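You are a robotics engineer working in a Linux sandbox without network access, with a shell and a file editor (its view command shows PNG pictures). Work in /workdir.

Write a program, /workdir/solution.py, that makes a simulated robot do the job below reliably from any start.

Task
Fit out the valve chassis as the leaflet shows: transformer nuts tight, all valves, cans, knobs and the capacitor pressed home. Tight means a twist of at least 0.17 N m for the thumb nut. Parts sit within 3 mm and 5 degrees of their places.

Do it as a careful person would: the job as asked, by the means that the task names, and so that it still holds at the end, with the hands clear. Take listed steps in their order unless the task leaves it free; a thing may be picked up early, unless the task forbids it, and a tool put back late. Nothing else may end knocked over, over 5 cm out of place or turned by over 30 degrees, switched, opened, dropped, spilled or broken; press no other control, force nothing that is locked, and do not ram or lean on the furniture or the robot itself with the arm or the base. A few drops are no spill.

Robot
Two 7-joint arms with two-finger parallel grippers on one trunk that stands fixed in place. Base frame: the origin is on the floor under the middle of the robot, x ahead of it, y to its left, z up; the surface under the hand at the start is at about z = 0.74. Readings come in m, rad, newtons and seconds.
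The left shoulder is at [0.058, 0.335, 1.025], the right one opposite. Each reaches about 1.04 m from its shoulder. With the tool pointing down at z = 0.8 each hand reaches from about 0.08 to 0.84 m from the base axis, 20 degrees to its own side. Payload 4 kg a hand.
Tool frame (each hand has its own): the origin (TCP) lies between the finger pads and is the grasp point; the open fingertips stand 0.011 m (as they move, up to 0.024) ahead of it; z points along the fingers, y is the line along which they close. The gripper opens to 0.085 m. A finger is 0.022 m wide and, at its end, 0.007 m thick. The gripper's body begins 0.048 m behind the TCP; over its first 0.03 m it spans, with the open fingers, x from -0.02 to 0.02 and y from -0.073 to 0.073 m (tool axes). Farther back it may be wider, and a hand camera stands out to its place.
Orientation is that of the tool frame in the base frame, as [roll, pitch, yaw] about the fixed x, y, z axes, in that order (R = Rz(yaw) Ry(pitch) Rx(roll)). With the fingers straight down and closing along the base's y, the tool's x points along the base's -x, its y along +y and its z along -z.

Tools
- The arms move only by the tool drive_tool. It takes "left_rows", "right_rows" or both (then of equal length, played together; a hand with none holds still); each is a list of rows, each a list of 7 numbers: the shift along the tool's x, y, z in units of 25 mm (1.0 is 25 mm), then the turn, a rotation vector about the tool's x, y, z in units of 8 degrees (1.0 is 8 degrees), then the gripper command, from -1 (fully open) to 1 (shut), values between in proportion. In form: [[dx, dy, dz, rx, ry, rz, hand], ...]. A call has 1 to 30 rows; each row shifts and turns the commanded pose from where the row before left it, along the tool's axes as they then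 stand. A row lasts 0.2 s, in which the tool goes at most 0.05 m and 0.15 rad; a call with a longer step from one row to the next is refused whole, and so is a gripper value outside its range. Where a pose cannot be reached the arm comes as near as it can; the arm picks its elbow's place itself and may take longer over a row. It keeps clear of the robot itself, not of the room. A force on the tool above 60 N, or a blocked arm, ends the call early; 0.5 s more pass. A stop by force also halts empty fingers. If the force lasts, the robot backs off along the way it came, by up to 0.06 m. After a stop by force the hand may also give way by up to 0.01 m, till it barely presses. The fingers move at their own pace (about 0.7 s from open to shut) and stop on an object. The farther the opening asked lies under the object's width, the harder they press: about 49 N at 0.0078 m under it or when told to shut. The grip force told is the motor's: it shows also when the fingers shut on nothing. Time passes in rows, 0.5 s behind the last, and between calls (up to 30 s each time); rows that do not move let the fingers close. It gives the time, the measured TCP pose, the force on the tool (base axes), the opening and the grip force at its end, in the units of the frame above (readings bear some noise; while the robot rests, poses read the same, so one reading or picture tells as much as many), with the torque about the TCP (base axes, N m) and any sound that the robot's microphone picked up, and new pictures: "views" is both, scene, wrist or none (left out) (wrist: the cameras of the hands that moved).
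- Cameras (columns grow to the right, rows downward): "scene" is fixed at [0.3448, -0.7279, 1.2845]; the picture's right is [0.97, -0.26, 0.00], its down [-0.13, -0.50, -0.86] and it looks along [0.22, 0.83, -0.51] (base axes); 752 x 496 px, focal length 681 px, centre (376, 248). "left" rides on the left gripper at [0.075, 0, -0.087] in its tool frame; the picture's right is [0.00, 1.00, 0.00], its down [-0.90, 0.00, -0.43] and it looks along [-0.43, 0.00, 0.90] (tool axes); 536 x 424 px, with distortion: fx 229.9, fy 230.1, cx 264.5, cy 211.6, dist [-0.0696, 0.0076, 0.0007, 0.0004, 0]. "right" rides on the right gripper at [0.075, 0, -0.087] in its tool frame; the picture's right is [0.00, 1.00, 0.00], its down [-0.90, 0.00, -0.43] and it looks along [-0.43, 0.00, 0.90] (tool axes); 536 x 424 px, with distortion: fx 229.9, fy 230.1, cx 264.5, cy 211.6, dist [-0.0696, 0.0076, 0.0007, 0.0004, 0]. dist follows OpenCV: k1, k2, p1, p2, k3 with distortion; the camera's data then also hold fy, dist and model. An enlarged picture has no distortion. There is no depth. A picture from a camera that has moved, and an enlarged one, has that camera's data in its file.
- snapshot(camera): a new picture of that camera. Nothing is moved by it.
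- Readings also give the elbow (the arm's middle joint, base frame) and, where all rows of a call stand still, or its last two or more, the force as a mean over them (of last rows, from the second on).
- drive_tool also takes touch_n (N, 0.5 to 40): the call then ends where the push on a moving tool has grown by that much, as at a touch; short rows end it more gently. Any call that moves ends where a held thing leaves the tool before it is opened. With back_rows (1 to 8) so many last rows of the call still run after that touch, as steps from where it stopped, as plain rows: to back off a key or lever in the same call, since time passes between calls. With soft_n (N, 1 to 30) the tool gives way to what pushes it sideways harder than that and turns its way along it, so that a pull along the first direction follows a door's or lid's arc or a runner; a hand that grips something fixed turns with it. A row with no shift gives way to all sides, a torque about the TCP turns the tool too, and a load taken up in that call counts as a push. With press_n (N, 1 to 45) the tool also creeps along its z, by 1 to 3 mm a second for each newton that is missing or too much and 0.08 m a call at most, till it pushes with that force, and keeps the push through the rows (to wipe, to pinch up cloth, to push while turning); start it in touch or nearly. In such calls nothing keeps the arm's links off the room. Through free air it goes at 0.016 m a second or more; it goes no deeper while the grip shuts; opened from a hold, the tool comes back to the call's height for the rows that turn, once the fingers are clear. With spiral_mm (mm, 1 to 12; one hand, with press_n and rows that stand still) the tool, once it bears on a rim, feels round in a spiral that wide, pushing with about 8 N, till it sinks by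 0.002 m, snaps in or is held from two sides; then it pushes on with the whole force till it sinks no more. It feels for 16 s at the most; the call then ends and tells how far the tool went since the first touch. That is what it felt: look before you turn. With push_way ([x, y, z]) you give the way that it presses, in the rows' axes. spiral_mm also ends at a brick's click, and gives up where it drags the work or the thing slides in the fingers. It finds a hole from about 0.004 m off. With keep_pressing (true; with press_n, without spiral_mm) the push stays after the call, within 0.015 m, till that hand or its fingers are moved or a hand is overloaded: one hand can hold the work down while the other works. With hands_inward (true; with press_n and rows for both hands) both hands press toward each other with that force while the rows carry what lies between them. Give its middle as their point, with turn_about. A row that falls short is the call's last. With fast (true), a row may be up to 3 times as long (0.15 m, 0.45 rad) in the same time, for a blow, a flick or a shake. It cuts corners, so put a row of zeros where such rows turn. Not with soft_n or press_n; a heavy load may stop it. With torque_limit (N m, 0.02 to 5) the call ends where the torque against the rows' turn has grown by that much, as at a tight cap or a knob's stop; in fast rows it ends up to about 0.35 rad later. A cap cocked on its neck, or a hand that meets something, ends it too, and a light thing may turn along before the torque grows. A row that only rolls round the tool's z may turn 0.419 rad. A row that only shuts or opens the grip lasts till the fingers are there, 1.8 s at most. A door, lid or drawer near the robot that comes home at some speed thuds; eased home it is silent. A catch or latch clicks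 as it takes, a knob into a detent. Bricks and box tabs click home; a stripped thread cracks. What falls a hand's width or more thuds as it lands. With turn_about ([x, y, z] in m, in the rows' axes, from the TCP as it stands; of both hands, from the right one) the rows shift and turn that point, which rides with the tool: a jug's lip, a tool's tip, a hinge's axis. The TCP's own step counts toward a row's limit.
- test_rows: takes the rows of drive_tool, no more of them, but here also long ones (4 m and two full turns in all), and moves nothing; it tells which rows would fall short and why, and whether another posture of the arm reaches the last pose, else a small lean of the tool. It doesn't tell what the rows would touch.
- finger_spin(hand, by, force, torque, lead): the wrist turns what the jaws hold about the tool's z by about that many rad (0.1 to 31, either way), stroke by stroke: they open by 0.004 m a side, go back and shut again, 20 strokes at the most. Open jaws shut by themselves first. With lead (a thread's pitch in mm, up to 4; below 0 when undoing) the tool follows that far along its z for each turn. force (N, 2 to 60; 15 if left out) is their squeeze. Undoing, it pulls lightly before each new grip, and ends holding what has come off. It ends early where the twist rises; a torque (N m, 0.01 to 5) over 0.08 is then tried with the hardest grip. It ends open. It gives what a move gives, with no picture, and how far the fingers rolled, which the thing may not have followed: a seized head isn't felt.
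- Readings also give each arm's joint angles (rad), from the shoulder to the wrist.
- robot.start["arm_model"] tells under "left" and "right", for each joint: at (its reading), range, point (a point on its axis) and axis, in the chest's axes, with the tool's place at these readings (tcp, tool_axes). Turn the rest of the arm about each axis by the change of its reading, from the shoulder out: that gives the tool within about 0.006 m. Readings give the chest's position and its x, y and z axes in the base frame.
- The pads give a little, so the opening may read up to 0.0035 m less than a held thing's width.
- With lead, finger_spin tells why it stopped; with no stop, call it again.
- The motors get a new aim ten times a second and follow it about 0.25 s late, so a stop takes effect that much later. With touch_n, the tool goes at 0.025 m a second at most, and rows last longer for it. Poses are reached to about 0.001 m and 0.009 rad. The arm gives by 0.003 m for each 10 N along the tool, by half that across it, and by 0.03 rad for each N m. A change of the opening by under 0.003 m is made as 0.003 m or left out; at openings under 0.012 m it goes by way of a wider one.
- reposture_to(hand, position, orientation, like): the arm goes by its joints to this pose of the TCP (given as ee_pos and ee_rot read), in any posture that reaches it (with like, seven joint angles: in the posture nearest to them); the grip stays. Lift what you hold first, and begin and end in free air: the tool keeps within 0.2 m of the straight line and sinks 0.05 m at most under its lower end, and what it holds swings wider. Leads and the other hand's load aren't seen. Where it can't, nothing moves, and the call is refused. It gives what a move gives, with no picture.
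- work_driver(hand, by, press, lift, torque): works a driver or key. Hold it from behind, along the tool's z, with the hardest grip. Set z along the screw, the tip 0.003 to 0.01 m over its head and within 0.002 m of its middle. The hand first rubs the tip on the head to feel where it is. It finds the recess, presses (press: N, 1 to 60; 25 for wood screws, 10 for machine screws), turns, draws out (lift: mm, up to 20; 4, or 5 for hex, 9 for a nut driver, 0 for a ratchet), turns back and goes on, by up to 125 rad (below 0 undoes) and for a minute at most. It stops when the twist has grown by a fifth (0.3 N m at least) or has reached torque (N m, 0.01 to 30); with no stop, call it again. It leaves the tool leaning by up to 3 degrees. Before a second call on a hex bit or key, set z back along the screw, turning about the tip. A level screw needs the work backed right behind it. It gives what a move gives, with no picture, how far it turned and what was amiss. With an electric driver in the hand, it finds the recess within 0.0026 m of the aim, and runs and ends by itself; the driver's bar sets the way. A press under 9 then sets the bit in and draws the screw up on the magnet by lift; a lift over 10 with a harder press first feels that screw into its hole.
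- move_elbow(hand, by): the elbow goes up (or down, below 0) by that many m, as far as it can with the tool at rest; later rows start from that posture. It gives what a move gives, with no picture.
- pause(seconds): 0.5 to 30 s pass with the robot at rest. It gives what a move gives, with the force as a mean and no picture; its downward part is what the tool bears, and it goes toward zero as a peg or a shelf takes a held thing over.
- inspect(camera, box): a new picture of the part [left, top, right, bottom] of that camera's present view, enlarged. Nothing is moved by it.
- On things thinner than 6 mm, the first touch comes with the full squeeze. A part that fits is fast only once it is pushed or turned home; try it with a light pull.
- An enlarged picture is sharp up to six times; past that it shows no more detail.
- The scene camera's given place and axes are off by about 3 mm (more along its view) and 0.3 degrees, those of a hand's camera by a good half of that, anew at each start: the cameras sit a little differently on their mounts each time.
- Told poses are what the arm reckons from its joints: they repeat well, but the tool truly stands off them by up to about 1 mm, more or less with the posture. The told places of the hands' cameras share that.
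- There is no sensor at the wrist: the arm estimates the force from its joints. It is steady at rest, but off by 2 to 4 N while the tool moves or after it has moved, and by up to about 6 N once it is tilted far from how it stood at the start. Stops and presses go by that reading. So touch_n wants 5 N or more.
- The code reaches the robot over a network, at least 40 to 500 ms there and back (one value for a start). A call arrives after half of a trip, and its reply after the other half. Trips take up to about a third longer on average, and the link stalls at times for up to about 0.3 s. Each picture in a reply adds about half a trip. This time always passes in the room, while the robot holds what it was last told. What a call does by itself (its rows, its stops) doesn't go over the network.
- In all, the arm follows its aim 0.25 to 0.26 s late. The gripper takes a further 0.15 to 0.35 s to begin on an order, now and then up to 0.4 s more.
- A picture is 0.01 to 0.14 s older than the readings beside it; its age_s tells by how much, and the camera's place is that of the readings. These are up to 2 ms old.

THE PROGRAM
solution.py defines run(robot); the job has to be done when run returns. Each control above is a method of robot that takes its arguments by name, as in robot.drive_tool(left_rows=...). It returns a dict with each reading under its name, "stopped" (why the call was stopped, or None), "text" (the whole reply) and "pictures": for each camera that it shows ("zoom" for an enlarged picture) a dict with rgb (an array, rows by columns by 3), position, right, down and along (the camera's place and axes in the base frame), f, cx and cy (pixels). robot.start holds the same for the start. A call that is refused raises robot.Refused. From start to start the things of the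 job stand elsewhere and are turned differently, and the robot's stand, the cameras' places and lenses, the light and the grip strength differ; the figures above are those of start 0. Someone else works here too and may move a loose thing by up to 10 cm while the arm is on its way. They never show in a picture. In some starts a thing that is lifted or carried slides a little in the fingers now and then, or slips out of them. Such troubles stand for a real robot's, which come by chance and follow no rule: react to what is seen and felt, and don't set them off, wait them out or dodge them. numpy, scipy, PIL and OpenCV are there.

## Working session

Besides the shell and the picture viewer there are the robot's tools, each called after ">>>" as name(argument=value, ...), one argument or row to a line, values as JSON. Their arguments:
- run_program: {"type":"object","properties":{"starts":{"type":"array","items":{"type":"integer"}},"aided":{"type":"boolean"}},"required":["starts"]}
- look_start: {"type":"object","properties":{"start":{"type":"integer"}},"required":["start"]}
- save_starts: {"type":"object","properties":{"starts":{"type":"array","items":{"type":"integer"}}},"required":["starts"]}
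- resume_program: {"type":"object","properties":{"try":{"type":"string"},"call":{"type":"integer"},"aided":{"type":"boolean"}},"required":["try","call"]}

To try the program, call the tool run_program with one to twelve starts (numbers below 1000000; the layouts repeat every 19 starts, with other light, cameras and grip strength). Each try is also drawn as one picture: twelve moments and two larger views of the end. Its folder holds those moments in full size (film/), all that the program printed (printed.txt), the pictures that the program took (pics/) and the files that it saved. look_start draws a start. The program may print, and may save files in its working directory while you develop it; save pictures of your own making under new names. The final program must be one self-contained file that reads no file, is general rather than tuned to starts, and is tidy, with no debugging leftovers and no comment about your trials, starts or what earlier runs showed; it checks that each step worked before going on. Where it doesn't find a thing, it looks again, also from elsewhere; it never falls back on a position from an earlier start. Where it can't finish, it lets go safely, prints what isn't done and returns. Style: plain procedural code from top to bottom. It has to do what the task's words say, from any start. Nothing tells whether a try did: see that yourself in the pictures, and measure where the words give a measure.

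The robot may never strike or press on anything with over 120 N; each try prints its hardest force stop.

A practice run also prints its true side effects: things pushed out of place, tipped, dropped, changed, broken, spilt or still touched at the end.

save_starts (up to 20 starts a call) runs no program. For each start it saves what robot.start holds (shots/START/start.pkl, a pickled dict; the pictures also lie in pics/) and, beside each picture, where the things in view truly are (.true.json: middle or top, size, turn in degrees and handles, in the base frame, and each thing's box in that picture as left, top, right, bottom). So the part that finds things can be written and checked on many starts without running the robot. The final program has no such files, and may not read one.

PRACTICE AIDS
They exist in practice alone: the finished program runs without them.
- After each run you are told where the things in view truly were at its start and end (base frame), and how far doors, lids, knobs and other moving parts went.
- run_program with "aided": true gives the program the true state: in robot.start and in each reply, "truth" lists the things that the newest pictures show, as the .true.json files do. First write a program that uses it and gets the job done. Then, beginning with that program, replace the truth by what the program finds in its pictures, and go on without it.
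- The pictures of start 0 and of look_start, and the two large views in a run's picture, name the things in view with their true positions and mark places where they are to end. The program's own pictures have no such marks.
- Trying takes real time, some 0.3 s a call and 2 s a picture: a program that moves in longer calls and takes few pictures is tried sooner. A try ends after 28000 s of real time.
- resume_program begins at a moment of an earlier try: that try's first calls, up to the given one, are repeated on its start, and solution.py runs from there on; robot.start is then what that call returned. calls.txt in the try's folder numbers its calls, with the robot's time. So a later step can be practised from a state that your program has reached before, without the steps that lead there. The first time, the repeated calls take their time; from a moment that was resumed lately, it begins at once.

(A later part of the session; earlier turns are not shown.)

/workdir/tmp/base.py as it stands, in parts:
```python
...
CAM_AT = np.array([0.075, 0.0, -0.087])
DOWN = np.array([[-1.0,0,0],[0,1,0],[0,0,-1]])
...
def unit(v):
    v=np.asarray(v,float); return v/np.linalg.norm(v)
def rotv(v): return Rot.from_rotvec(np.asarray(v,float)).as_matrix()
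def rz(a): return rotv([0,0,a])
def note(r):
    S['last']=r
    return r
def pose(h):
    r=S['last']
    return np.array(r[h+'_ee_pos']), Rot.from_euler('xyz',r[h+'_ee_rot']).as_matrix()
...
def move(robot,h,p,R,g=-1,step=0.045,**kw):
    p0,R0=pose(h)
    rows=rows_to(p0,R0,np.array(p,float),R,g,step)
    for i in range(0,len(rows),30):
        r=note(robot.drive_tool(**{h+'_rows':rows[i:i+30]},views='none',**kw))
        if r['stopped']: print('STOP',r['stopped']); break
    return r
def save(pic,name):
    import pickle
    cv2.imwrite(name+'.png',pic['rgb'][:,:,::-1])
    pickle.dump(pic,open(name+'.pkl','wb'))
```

>>> run_program(
  starts=[0],
  aided=true,
)

```text
start 0: the program ran to its end; ended at 6 s after 5 calls; force stops 0; side effects: none; picture: runs/002_start0/film.png
truly, at the start (base frame, m): valve chassis middle [0.501, 0.113, 0.785], turned -25.0 degrees; mains transformer middle [0.465, 0.385, 0.758], turned 105.0 degrees; small valve middle [0.691, -0.149, 0.749], turned -67.0 degrees; small valve middle [0.557, -0.062, 0.749], turned -121.0 degrees; small valve middle [0.492, -0.157, 0.749], turned 144.0 degrees; tall valve middle [0.636, -0.053, 0.751], turned 53.0 degrees; tall valve middle [0.769, 0.176, 0.751], turned -60.0 degrees; tall valve middle [0.749, -0.289, 0.751], turned 79.0 degrees; large valve middle [0.707, -0.202, 0.755], turned -34.0 degrees; copper coil can middle [0.594, 0.305, 0.753], turned -7.0 degrees; copper coil can middle [0.527, 0.346, 0.753], turned -176.0 degrees; smoothing capacitor middle [0.688, 0.335, 0.755], turned 72.0 degrees; screening can middle [0.755, -0.054, 0.753], turned 115.0 degrees; screening can middle [0.824, -0.148, 0.753], turned -110.0 degrees; screening can middle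 [0.724, 0.049, 0.753], turned 45.0 degrees; control knob middle [0.821, 0.428, 0.749], turned -37.0 degrees
truly, at the end (base frame, m): valve chassis middle [0.501, 0.113, 0.785], turned -25.0 degrees; mains transformer middle [0.465, 0.385, 0.758], turned 105.0 degrees; small valve middle [0.691, -0.149, 0.749], turned -67.0 degrees; small valve middle [0.557, -0.062, 0.749], turned -121.0 degrees; small valve middle [0.492, -0.157, 0.749], turned 144.0 degrees; tall valve middle [0.636, -0.053, 0.751], turned 53.0 degrees; tall valve middle [0.769, 0.176, 0.751], turned -60.0 degrees; tall valve middle [0.749, -0.289, 0.751], turned 79.0 degrees; large valve middle [0.707, -0.202, 0.755], turned -34.0 degrees; copper coil can middle [0.594, 0.305, 0.753], turned -7.0 degrees; copper coil can middle [0.527, 0.346, 0.753], turned -176.0 degrees; smoothing capacitor middle [0.688, 0.335, 0.755], turned 72.0 degrees; screening can middle [0.755, -0.054, 0.753], turned 115.0 degrees; screening can middle [0.824, -0.148, 0.753], turned -110.0 degrees; screening can middle [0.724, 0.049, 0.753], turned 45.0 degrees; control knob middle [0.821, 0.428, 0.749], turned -37.0 degrees
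an', 'centre': [0.724, 0.049, 0.753], 'size': [0.026, 0.026, 0.059], 'yaw': 45.0, 'tilt': 90, 'foot_top_z': [0.74, 0.766]}, {'name': 'control knob', 'centre': [0.821, 0.428, 0.749], 'size': [0.026, 0.026, 0.017], 'yaw': -37.0, 'tilt': 0, 'foot_top_z': [0.74, 0.757]}]
time_s: 2.5
left_ee_pos: [0.4505, 0.4491, 1.1002]
left_ee_rot: [-3.141, 0.0, -3.14]
left_force: [-0.5, 2.1, 0.5]
left_wrist_torque: [-0.38, -0.1, 0.02]
left_width: 0.0853
left_grip_force: 0.1
left_joint angles: [-1.042, 0.429, -1.159, 1.398, 0.393, 1.564, 3.058]
left_elbow: [0.1378, 0.4809, 1.4101]
right_ee_pos: [0.4307, -0.1603, 1.0749]
right_ee_rot: [3.141, 0.0, -3.141]
right_force: [-0.5, 0.3, -0.3]
right_wrist_torque: [-0.03, -0.08, -0.07]
right_width: 0.0853
right_grip_force: 0.1
right_joint angles: [-0.133, 0.319, -0.775, 1.478, 0.223, 1.435, 2.494]
right_elbow: [0.1861, -0.3541, 1.426]
left joints allow a turn about the tool's z of: [0.524, -6.283]
chest position: [0.0001, 0.0001, 1.0249]
chest axes: [[1.0, 0.0, 0.0], [0.0, 1.0, 0.0], [0.0, 0.0, 1.0]]
time_s: 5.1
left_ee_pos: [0.4502, 0.449, 1.1]
left_ee_rot: [-3.141, -0.002, -3.14]
left_force: [-0.2, 1.8, -0.1]
left_wrist_torque: [-0.25, 0.06, 0.04]
left_width: 0.0853
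left_grip_force: 0.1
left_joint angles: [-1.042, 0.429, -1.159, 1.398, 0.391, 1.564, 3.058]
left_elbow: [0.1378, 0.4809, 1.4101]
right_ee_pos: [0.6994, 0.0797, 1.0809]
right_ee_rot: [-3.14, 0.958, 3.142]
right_force: [-1.5, 0.2, 2.5]
right_wrist_torque: [-0.04, 0.24, -0.12]
right_width: 0.0853
right_grip_force: 0.1
right_joint angles: [0.632, 0.707, -0.36, 1.189, 1.253, 0.929, 1.669]
right_elbow: [0.283, -0.1739, 1.3461]
right joints allow a turn about the tool's z of: [5.934, -1.396]
chest position: [0.0001, 0.0001, 1.0249]
chest axes: [[1.0, 0.0001, 0.0], [-0.0001, 1.0, 0.0], [0.0, 0.0, 1.0]]
dict_keys(['stopped', 'text', 'taken', 'truth', 'pictures'])
taken
1.88 times; it has an f, cx and cy of its own
{'position': array([0.585 , 0.0796, 1.0695]), 'right': array([ 3.e-04,  1.e+00, -5.e-04]), 'down': array([1.639e-01, 6.000e-04, 9.865e-01]), 'along': array([ 9.865e-01, -4.000e-04, -1.639e-01]), 'f': 432.2, 'cx': 260.9, 'cy': 323.5, 'age_s': 0.025, 'rgb': (421, 536, 3)}
1.71 times; it has an f, cx and cy of its own
{'position': array([ 0.3448, -0.7279,  1.2845]), 'right': array([ 0.9651, -0.262 ,  0.    ]), 'down': array([-0.1345, -0.4956, -0.8581]), 'along': array([ 0.2248,  0.8281, -0.5135]), 'f': 1165.4, 'cx': 108.9, 'cy': 390.0, 'age_s': 0.048, 'rgb': (496, 752, 3)}
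```

```bash
cd /workdir; ls -R runs/002_start0; cat runs/002_start0/calls.txt; head -c 600 runs/002_start0/printed.txt
```

```text
runs/002_start0:
a.pkl
a.png
calls.txt
film
film.png
pics
printed.txt
solution.py

runs/002_start0/film:
00_0s.png
01_0s.png
02_0s.png
03_5s.png
04_5s.png
05_5s.png
06_5s.png
07_5s.png
08_5s.png
09_6s.png
10_6s.png
11_6s.png

runs/002_start0/pics:
000_left.json
000_left.png
000_right.json
000_right.png
000_scene.json
000_scene.png
004_right.json
004_right.png
005_zoom.json
005_zoom.png
006_zoom.json
006_zoom.png
1 2.5 s drive_tool
2 5.1 s drive_tool
3 5.3 s snapshot
4 5.7 s inspect
5 6.0 s inspect
/workdir/runs/002_start0
[{'name': 'valve chassis', 'centre': [0.501, 0.113, 0.785], 'size': [0.3, 0.16, 0.091], 'yaw': -25.0, 'tilt': 0, 'foot_top_z': [0.74, 0.831]}, {'name': 'mains transformer', 'centre': [0.465, 0.385, 0.758], 'size': [0.052, 0.072, 0.037], 'yaw': 105.0, 'tilt': 0, 'foot_top_z': [0.74, 0.777]}, {'name': 'small valve', 'centre': [0.691, -0.149, 0.749], 'size': [0.019, 0.019, 0.051], 'yaw': -67.0, 'tilt': 91, 'foot_top_z': [0.736, 0.762]}, {'name': 'small valve', 'centre': [0.557, -0.062, 0.749], 'size': [0.019, 0.019, 0.051], 'yaw': -121.0, 'tilt': 90, 'foot_top_z': [0.739,
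```

View /workdir/runs/002_start0/a.png

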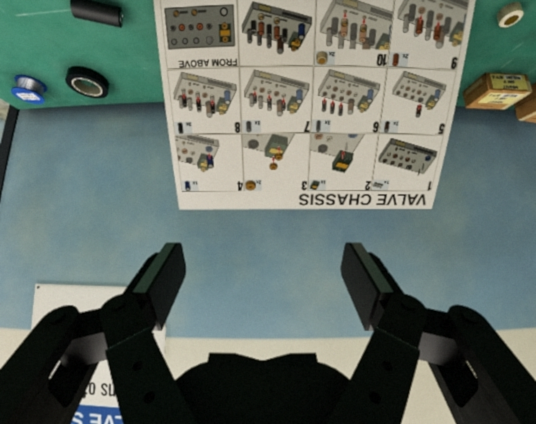

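View /workdir/runs/002_start0/film.png

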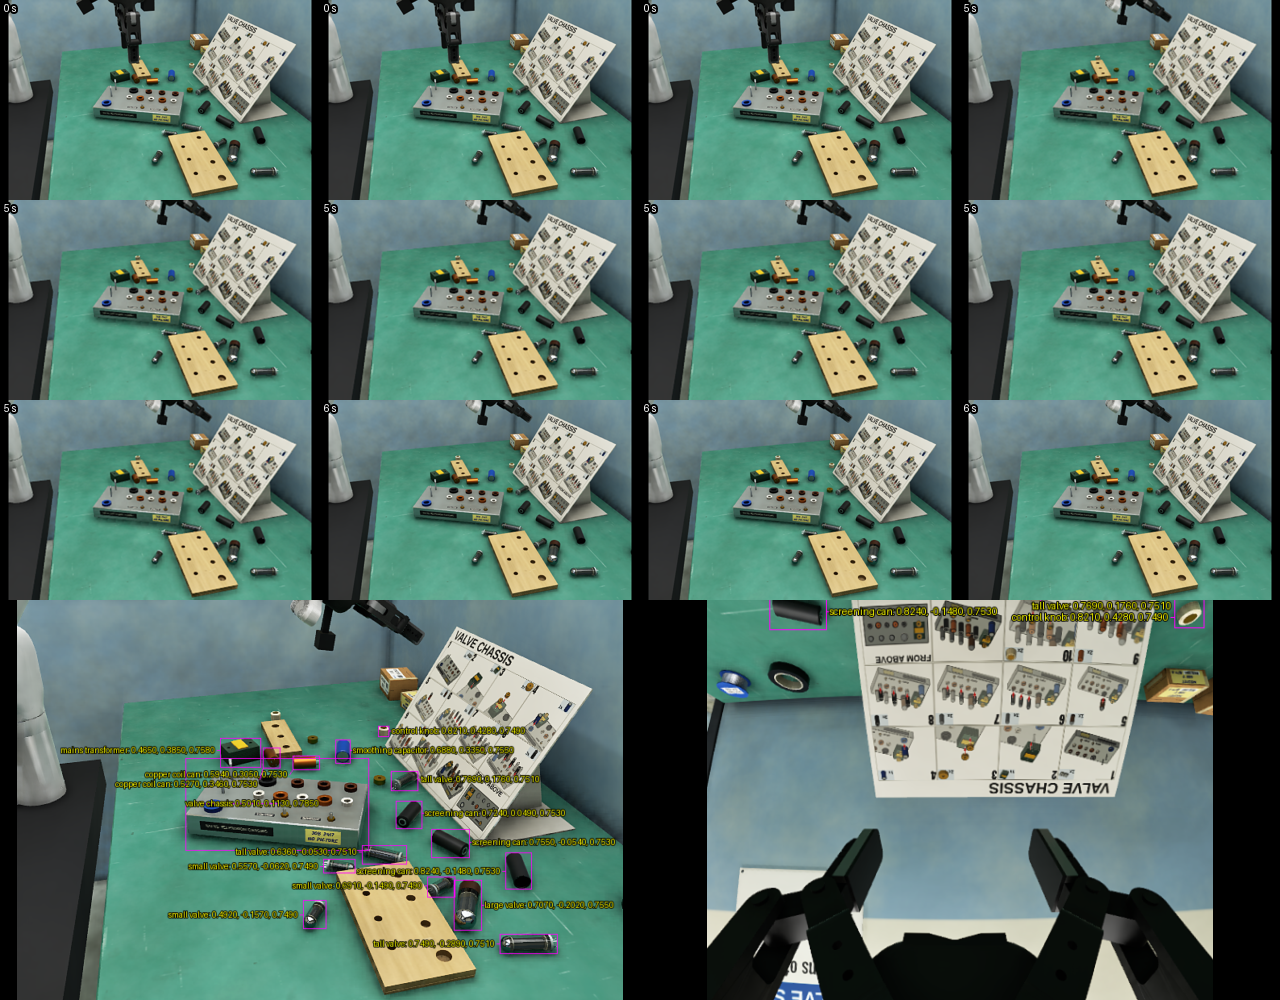

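```bash
cd /workdir; cat tmp/base.py > solution.py; cat >> solution.py <<'E'
def run(robot):
    note(robot.start)
    r=move(robot,'left',[0.45,0.45,1.1],DOWN)
    R=rotv([0,-np.radians(55),0])@DOWN
    r=move(robot,'right',[0.70,0.08,1.08],R)
    k=0
    for box in ([365,128,455,199],[295,128,385,199],[230,128,320,199],[165,128,255,199],[375,65,465,136],[300,65,390,136],[232,65,322,136],[160,65,250,136]):
        k+=1
        r=robot.inspect(camera='right',box=box); save(r['pictures']['zoom'],f'p{k}')
    R=rotv([0,-np.radians(35),0])@DOWN
    r=move(robot,'right',[0.66,0.08,1.0],R)
    r=robot.snapshot(camera='right'); save(r['pictures']['right'],'a')
    r=robot.inspect(camera='right',box=[250,50,450,208]); save(r['pictures']['zoom'],'b')
    r=robot.inspect(camera='right',box=[110,50,310,208]); save(r['pictures']['zoom'],'c')
    R=rotv([0,-np.radians(90),0])@DOWN
    r=move(robot,'right',[0.66,-0.3,1.15],R)
    r=robot.snapshot(camera='right'); save(r['pictures']['right'],'d')
E
```

```text
(no output)
```

>>> run_program(
  starts=[0],
)

```text
start 0: the program ran to its end; ended at 14 s after 16 calls; force stops 0; side effects: none; picture: runs/003_start0/film.png
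truly, at the start (base frame, m): valve chassis middle [0.501, 0.113, 0.785], turned -25.0 degrees; mains transformer middle [0.465, 0.385, 0.758], turned 105.0 degrees; small valve middle [0.691, -0.149, 0.749], turned -67.0 degrees; small valve middle [0.557, -0.062, 0.749], turned -121.0 degrees; small valve middle [0.492, -0.157, 0.749], turned 144.0 degrees; tall valve middle [0.636, -0.053, 0.751], turned 53.0 degrees; tall valve middle [0.769, 0.176, 0.751], turned -60.0 degrees; tall valve middle [0.749, -0.289, 0.751], turned 79.0 degrees; large valve middle [0.707, -0.202, 0.755], turned -34.0 degrees; copper coil can middle [0.594, 0.305, 0.753], turned -7.0 degrees; copper coil can middle [0.527, 0.346, 0.753], turned -176.0 degrees; smoothing capacitor middle [0.688, 0.335, 0.755], turned 72.0 degrees; screening can middle [0.755, -0.054, 0.753], turned 115.0 degrees; screening can middle [0.824, -0.148, 0.753], turned -110.0 degrees; screening can middle [0.724, 0.049, 0.753], turned 45.0 degrees; control knob middle [0.821, 0.428, 0.749], turned -37.0 degrees
truly, at the end (base frame, m): valve chassis middle [0.501, 0.113, 0.785], turned -25.0 degrees; mains transformer middle [0.465, 0.385, 0.758], turned 105.0 degrees; small valve middle [0.691, -0.149, 0.749], turned -67.0 degrees; small valve middle [0.557, -0.062, 0.749], turned -121.0 degrees; small valve middle [0.492, -0.157, 0.749], turned 144.0 degrees; tall valve middle [0.636, -0.053, 0.751], turned 53.0 degrees; tall valve middle [0.769, 0.176, 0.751], turned -60.0 degrees; tall valve middle [0.749, -0.289, 0.751], turned 79.0 degrees; large valve middle [0.707, -0.202, 0.755], turned -34.0 degrees; copper coil can middle [0.594, 0.305, 0.753], turned -7.0 degrees; copper coil can middle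 [0.527, 0.346, 0.753], turned -176.0 degrees; smoothing capacitor middle [0.688, 0.335, 0.755], turned 72.0 degrees; screening can middle [0.755, -0.054, 0.753], turned 115.0 degrees; screening can middle [0.824, -0.148, 0.753], turned -110.0 degrees; screening can middle [0.724, 0.049, 0.753], turned 45.0 degrees; control knob middle [0.821, 0.428, 0.749], turned -37.0 degrees
```

```bash
cd /workdir; cat > tmp/mont.py <<'E'
import sys
from PIL import Image
# mont.py out cols [-r] files
out=sys.argv[1]; cols=int(sys.argv[2]); fs=sys.argv[3:]
rot=False
if fs[0]=='-r': rot=True; fs=fs[1:]
sc=1
if fs[0].startswith('-s'): sc=float(fs[0][2:]); fs=fs[1:]
ims=[Image.open(f).convert('RGB') for f in fs]
if rot: ims=[i.rotate(180) for i in ims]
if sc!=1: ims=[i.resize((int(i.width*sc),int(i.height*sc)),Image.LANCZOS) for i in ims]
w=max(i.width for i in ims);h=max(i.height for i in ims)
rows=(len(ims)+cols-1)//cols
im=Image.new('RGB',(w*cols,h*rows))
for j,i in enumerate(ims): im.paste(i,((j%cols)*w,(j//cols)*h))
im.save(out)
E
d=runs/003_start0; python3 tmp/mont.py tmp/a.png 3 -r $d/p[1-8].png $d/d.png;  python3 tmp/mont.py tmp/b.png 2 -r -s1.4 $d/b.png $d/c.png
```

```text
(no output)
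```

View /workdir/tmp/a.png

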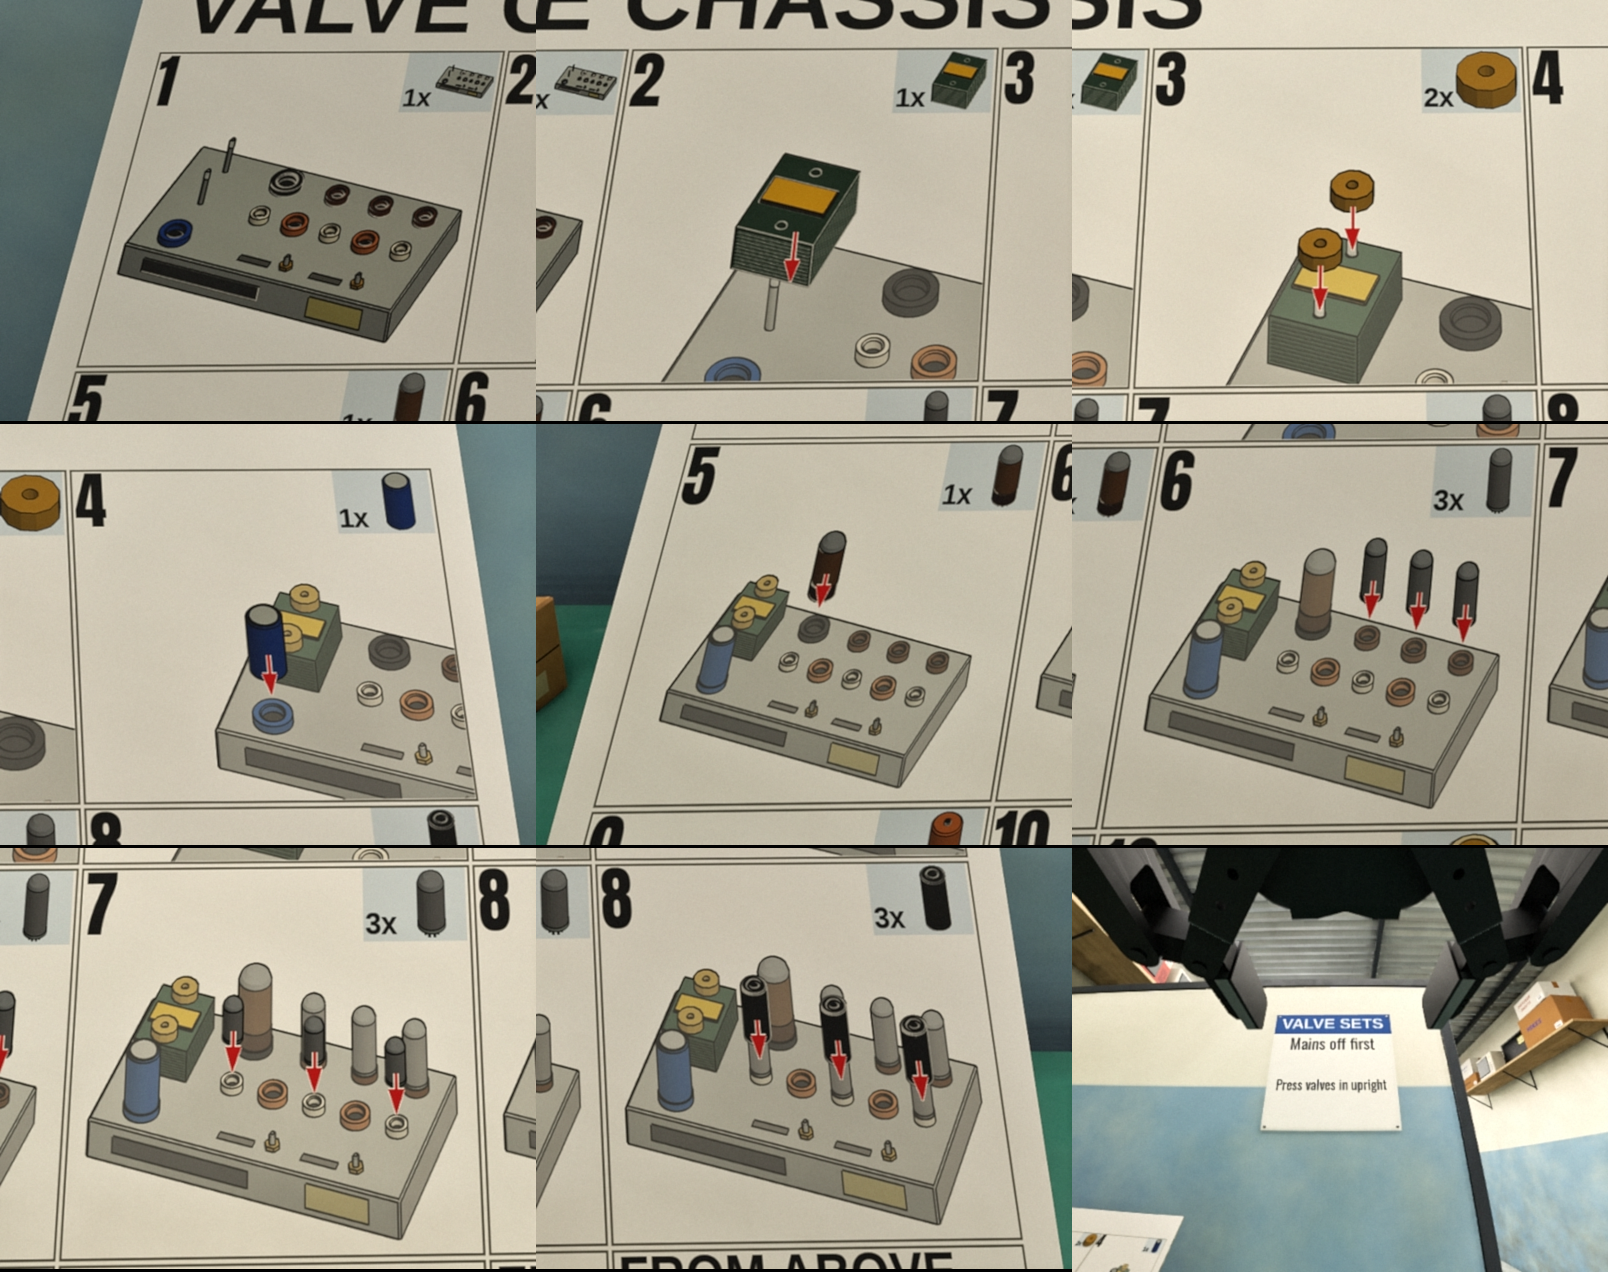

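View /workdir/tmp/b.png

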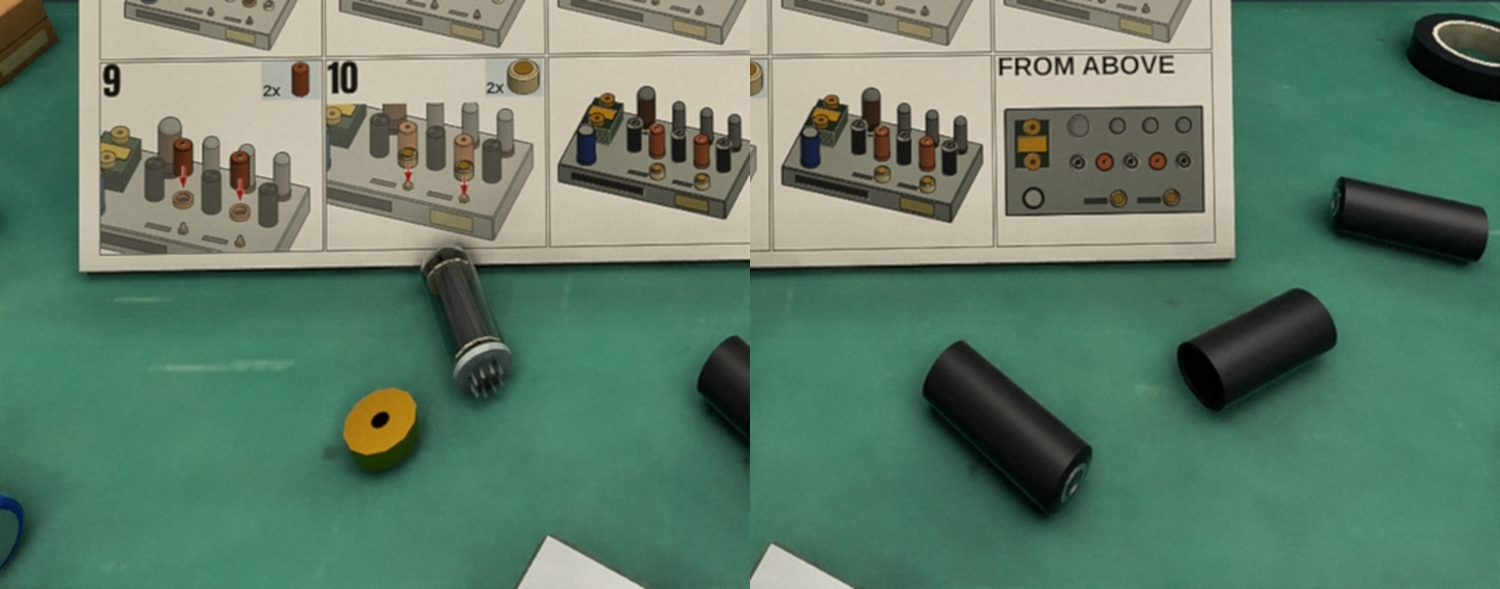

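```bash
cd /workdir; cat >> tmp/base.py <<'E'
TILT=np.arctan2(0.43,0.903)
def project(pic,P):
    d=np.asarray(P,float)-pic['position']
    x=d@pic['right'];y=d@pic['down'];z=d@pic['along']
    u=x/z;v=y/z
    if 'dist' in pic:
        k1,k2,p1,p2,k3=pic['dist'];r2=u*u+v*v
        g=1+k1*r2+k2*r2*r2+k3*r2**3
        u,v=u*g+2*p1*u*v+p2*(r2+2*u*u),v*g+p1*(r2+2*v*v)+2*p2*u*v
    return np.stack([pic['cx']+pic['f']*u,pic['cy']+pic.get('fy',pic['f'])*v],-1)
def campic(robot,h):
    p,R=pose(h);s=robot.start['pictures'][h]
    c=dict(s);c['position']=p+R@CAM_AT;c['right']=R[:,1];c['down']=R@[-np.cos(TILT),0,-np.sin(TILT)];c['along']=R@[-np.sin(TILT),0,np.cos(TILT)]
    return c
def zoom_at(robot,h,P,times,name=None):
    u,v=project(campic(robot,h),P)
    w,hh=536/times,424/times
    l=int(np.clip(u-w/2,0,536-w));t=int(np.clip(v-hh/2,0,424-hh))
    pic=robot.inspect(camera=h,box=[l,t,int(l+w),int(t+hh)])['pictures']['zoom']
    if name: save(pic,name)
    return pic
def view(robot,h,P,dist,yaw=0,pitch=0,g=-1):
    """tool yawed and pitched; P on the camera ray 10 degrees from the tool z"""
    R=rz(np.radians(yaw))@rotv([0,-np.radians(pitch),0])@DOWN
    ray=R@np.array([-np.sin(0.17),0,np.cos(0.17)])
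    return move(robot,h,np.array(P)-ray*dist-R@CAM_AT,R,g)
E
cat tmp/base.py > solution.py; cat >> solution.py <<'E'
def run(robot):
    note(robot.start)
    r=move(robot,'right',[0.40,-0.4,1.1],DOWN)
    C=np.array([0.501,0.113,0.78]);u=rz(np.radians(-25))[:,0]
    for k,(yaw,pitch) in enumerate([(65,0),(150,0),(-100,0),(0,30)]):
        r=view(robot,'left',C,0.27,yaw,pitch); print(r['stopped'],r['left_ee_pos'],r['left_ee_rot'])
        zoom_at(robot,'left',C,1.7,f'c{k}')
        for j,s in enumerate((-0.1,0,0.1)): zoom_at(robot,'left',C+s*u,4,f'c{k}_{j}')
    for n,P in dict(tr=[0.465,0.385,0.76],coil=[0.594,0.305,0.753],coil2=[0.527,0.346,0.753],cap=[0.688,0.335,0.755],rack=[0.58,0.47,0.75]).items():
        r=view(robot,'left',P,0.2,0,0)
        zoom_at(robot,'left',P,4 if n!='rack' else 1.5,n)
    P=[0.821,0.428,0.749]
    r=view(robot,'left',P,0.2,0,20); zoom_at(robot,'left',P,6,'knob')
    r=move(robot,'left',[0.40,0.45,1.1],DOWN)
    for n,P in dict(small=[0.492,-0.157,0.749],tall=[0.749,-0.289,0.751],large=[0.707,-0.202,0.755],scr=[0.755,-0.054,0.753],rack2=[0.60,-0.21,0.75]).items():
        r=view(robot,'right',P,0.2,0,0)
        zoom_at(robot,'right',P,4 if n!='rack2' else 1.5,n)
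E
```

```text
(no output)
```

>>> run_program(
  starts=[0],
  aided=true,
)

```text
start 0: the program ran to its end; ended at 52 s after 44 calls; force stops 0; side effects: none; picture: runs/004_start0/film.png
truly, at the start (base frame, m): valve chassis middle [0.501, 0.113, 0.785], turned -25.0 degrees; mains transformer middle [0.465, 0.385, 0.758], turned 105.0 degrees; small valve middle [0.691, -0.149, 0.749], turned -67.0 degrees; small valve middle [0.557, -0.062, 0.749], turned -121.0 degrees; small valve middle [0.492, -0.157, 0.749], turned 144.0 degrees; tall valve middle [0.636, -0.053, 0.751], turned 53.0 degrees; tall valve middle [0.769, 0.176, 0.751], turned -60.0 degrees; tall valve middle [0.749, -0.289, 0.751], turned 79.0 degrees; large valve middle [0.707, -0.202, 0.755], turned -34.0 degrees; copper coil can middle [0.594, 0.305, 0.753], turned -7.0 degrees; copper coil can middle [0.527, 0.346, 0.753], turned -176.0 degrees; smoothing capacitor middle [0.688, 0.335, 0.755], turned 72.0 degrees; screening can middle [0.755, -0.054, 0.753], turned 115.0 degrees; screening can middle [0.824, -0.148, 0.753], turned -110.0 degrees; screening can middle [0.724, 0.049, 0.753], turned 45.0 degrees; control knob middle [0.821, 0.428, 0.749], turned -37.0 degrees
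truly, at the end (base frame, m): valve chassis middle [0.501, 0.113, 0.785], turned -25.0 degrees; mains transformer middle [0.465, 0.385, 0.758], turned 105.0 degrees; small valve middle [0.691, -0.149, 0.749], turned -67.0 degrees; small valve middle [0.557, -0.062, 0.749], turned -121.0 degrees; small valve middle [0.492, -0.157, 0.749], turned 144.0 degrees; tall valve middle [0.636, -0.053, 0.751], turned 53.0 degrees; tall valve middle [0.769, 0.176, 0.751], turned -60.0 degrees; tall valve middle [0.749, -0.289, 0.751], turned 79.0 degrees; large valve middle [0.707, -0.202, 0.755], turned -34.0 degrees; copper coil can middle [0.594, 0.305, 0.753], turned -7.0 degrees; copper coil can middle [0.527, 0.346, 0.753], turned -176.0 degrees; smoothing capacitor middle [0.688, 0.335, 0.755], turned 72.0 degrees; screening can middle [0.755, -0.054, 0.753], turned 115.0 degrees; screening can middle [0.824, -0.148, 0.753], turned -110.0 degrees; screening can middle [0.724, 0.049, 0.753], turned 45.0 degrees; control knob middle [0.821, 0.428, 0.749], turned -37.0 degrees
None [0.5131, 0.1393, 0.9596] [-3.141, 0.003, -2.007]
None [0.4762, 0.1278, 0.9597] [3.138, 0.002, -0.524]
None [0.4958, 0.0843, 0.959] [3.136, 0.002, 1.4]
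None [0.4366, 0.1128, 0.951] [-3.14, 0.522, 3.14]
```

```bash
cd /workdir; d=runs/004_start0; python3 tmp/mont.py tmp/a.png 3 $d/c0_?.png $d/c3_?.png $d/c0.png $d/c1.png $d/c3.png;  python3 tmp/mont.py tmp/b.png 3 $d/{tr,coil,coil2,cap,knob,small,tall,large,scr,rack,rack2}.png
```

```text
(no output)
```

View /workdir/tmp/a.png

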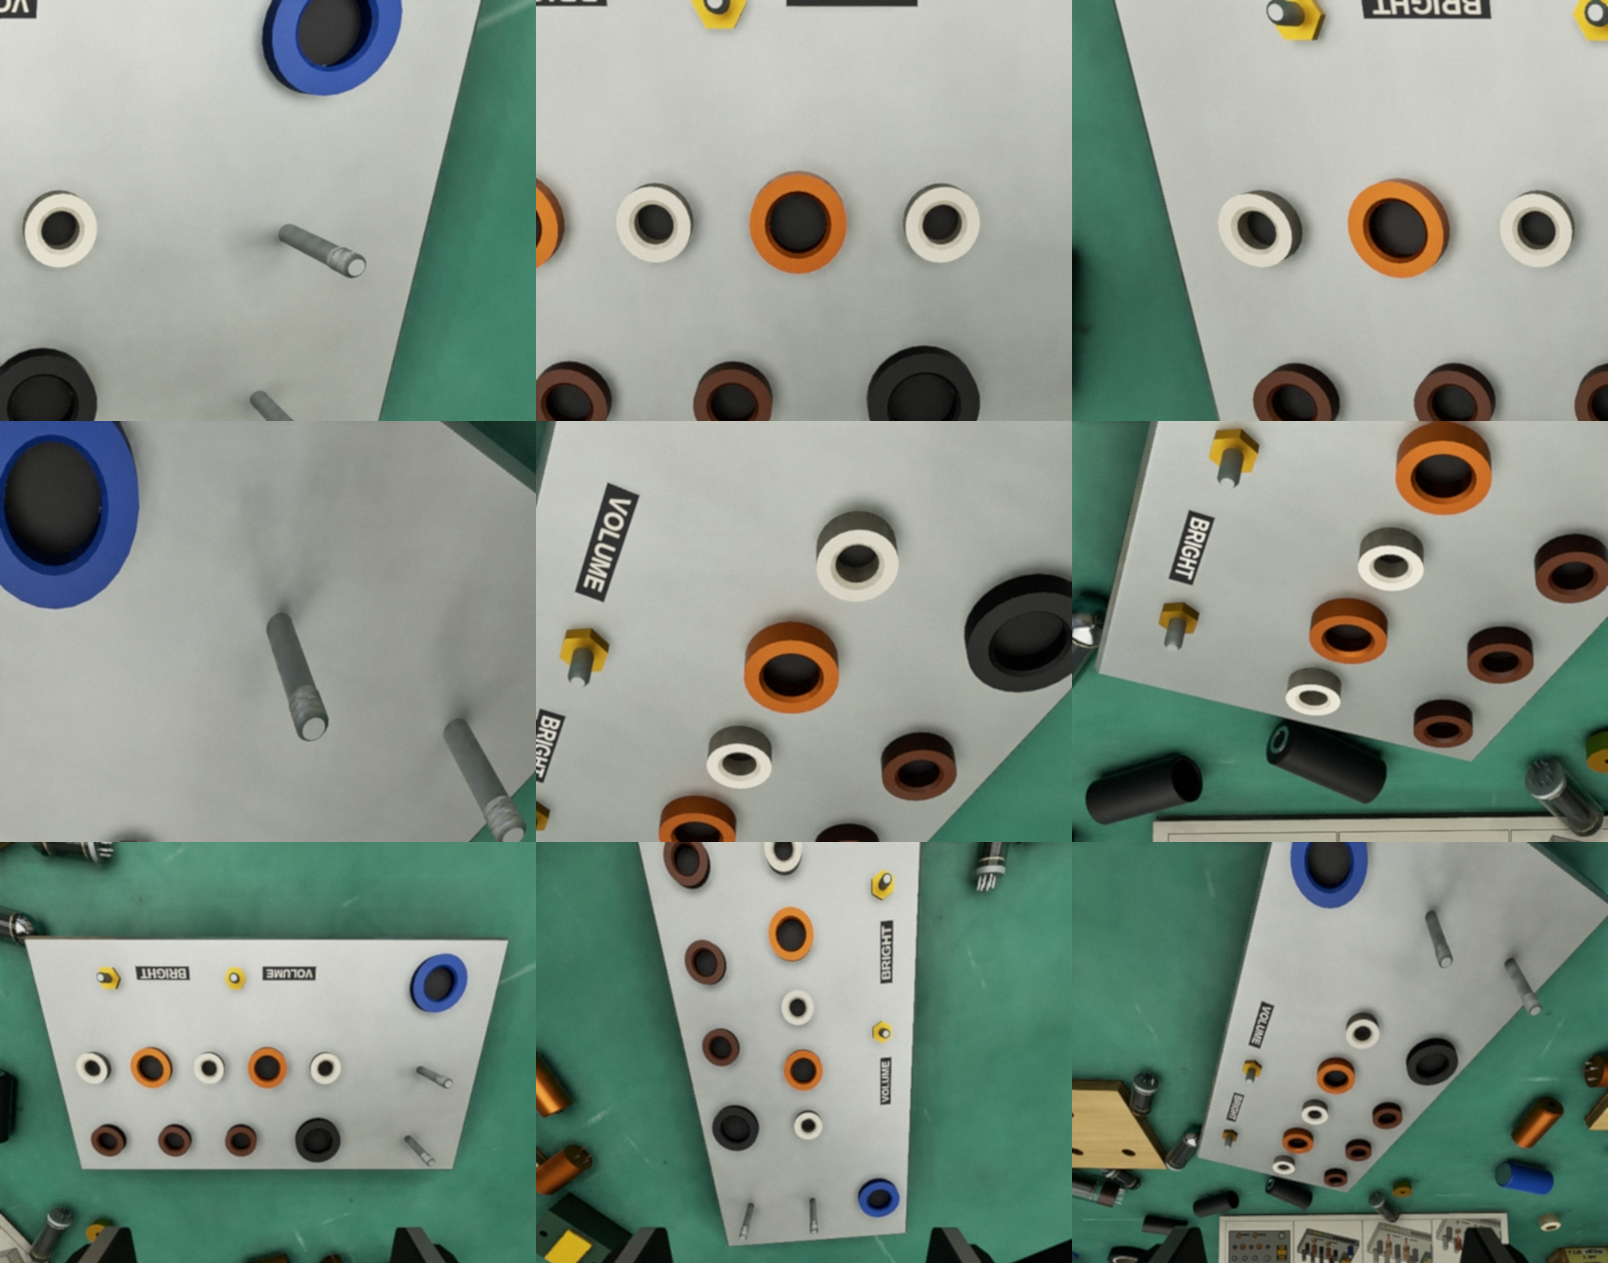

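View /workdir/tmp/b.png

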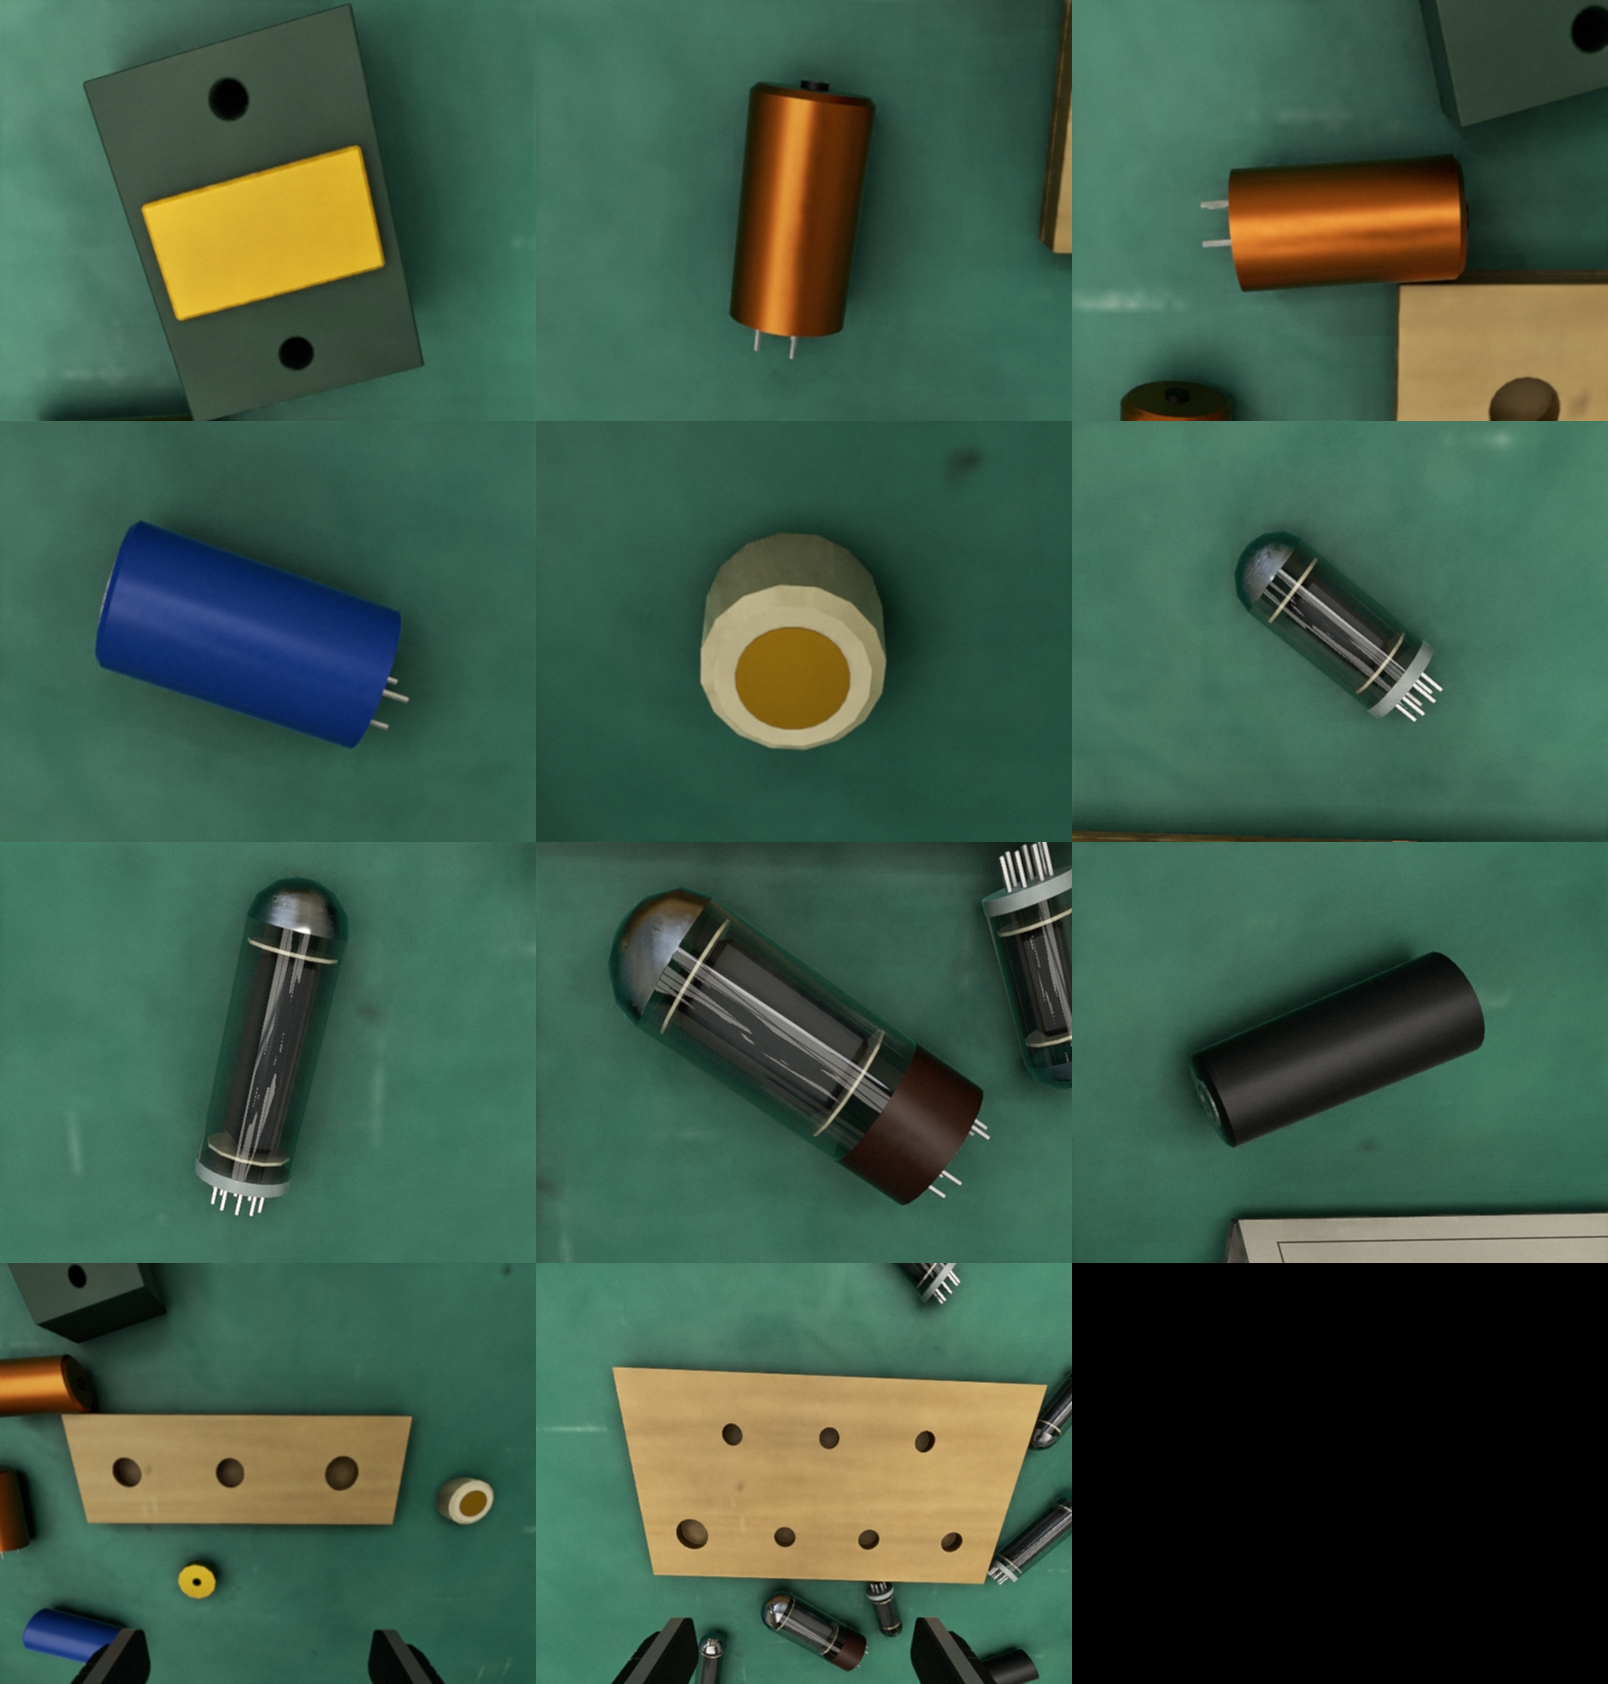

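```bash
cd /workdir; cat > tmp/geo.py <<'E'
import sys,pickle; sys.path.insert(0,'/workdir/tmp')
from base import *
def load(f): return pickle.load(open(f,'rb'))
def back(pic,uv,z):
    uv=np.asarray(uv,float)
    d=pic['along']+((uv[...,0:1]-pic['cx'])*pic['right']+(uv[...,1:2]-pic['cy'])*pic['down'])/pic['f']
    return pic['position']+d*((z-pic['position'][2])/d[...,2:3])
def ray(pic,uv):
    d=pic['along']+((uv[0]-pic['cx'])*pic['right']+(uv[1]-pic['cy'])*pic['down'])/pic['f']
    return unit(d)
def tri(obs):
    A=np.zeros((3,3));b=np.zeros(3)
    for pic,uv in obs:
        d=ray(pic,uv);M=np.eye(3)-np.outer(d,d);A+=M;b+=M@pic['position']
    return np.linalg.solve(A,b)
E
python3 - <<'E'
import sys; sys.path.insert(0,'/workdir/tmp')
from geo import *
np.set_printoptions(precision=4,suppress=True)
d='/workdir/runs/004_start0/'
c0,c1,c3=[load(d+f'c{k}.pkl') for k in (0,1,3)]
o=np.array([0,842]);o1=np.array([536,842]);o3=np.array([1072,842])
P={'w3':[(92,1068),None,(1283,1167)],'o2':[(150,1068),(790,933),(1298,1142)],'w2':[(209,1068),(797,1008),(1314,1114)],'o1':[(267,1068),(803,1070),(1336,1078)],'w1':[(326,1068),(808,1126),(1363,1033)],
'b3':[(107,1141),(686,858),(1336,1179)],'b2':[(174,1141),(704,962),(1359,1152)],'b1':[(240,1141),(720,1047),(1388,1118)],'big':[(318,1141),(735,1128),(1433,1064)],'cap':[(441,983),(880,1198),None],
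'st1':[(448,1084),(814,1230),(1445,962)],'st2':[(430,1161),(743,1234),(1536,1010)],'k1':[(234,978),(886,1033),(1249,1079)],'k2':[(101,978),(888,879),(1229,1144)],
'c1':[(508,940),(905,1232),None],'c2':[(453,1168),(729,1245),(1606,906)],'c3':[(82,1168),None,(1349,1191)],'c4':[(25,938),None,(1198,1157)]}
Rc=rz(np.radians(-25))
for n,L in P.items():
    X=tri([(c,np.array(p)-oo) for c,p,oo in zip((c0,c1,c3),L,(o,o1,o3)) if p])
    print(n,Rc.T@(X-[0.501,0.113,0.74]))
E
```

```text
w3 [ 0.1227 -0.0022  0.0541]
o2 [ 0.0813 -0.0006  0.0533]
w2 [ 0.0404 -0.001   0.0551]
o1 [ 0.0009 -0.0006  0.0539]
w1 [-0.0396 -0.0005  0.0545]
b3 [0.1208 0.0529 0.0545]
b2 [0.0708 0.0533 0.0546]
b1 [0.0212 0.0534 0.0545]
big [-0.0371  0.054   0.053 ]
cap [-0.1066 -0.0514  0.0564]
st1 [-0.1069  0.0019  0.0909]
st2 [-0.1067  0.0544  0.0898]
k1 [ 0.0204 -0.056   0.0609]
k2 [ 0.1006 -0.056   0.0598]
c1 [-0.1445 -0.0741  0.0523]
c2 [-0.1472  0.0793  0.0457]
c3 [0.1529 0.081  0.0434]
c4 [ 0.1505 -0.0787  0.0468]
```

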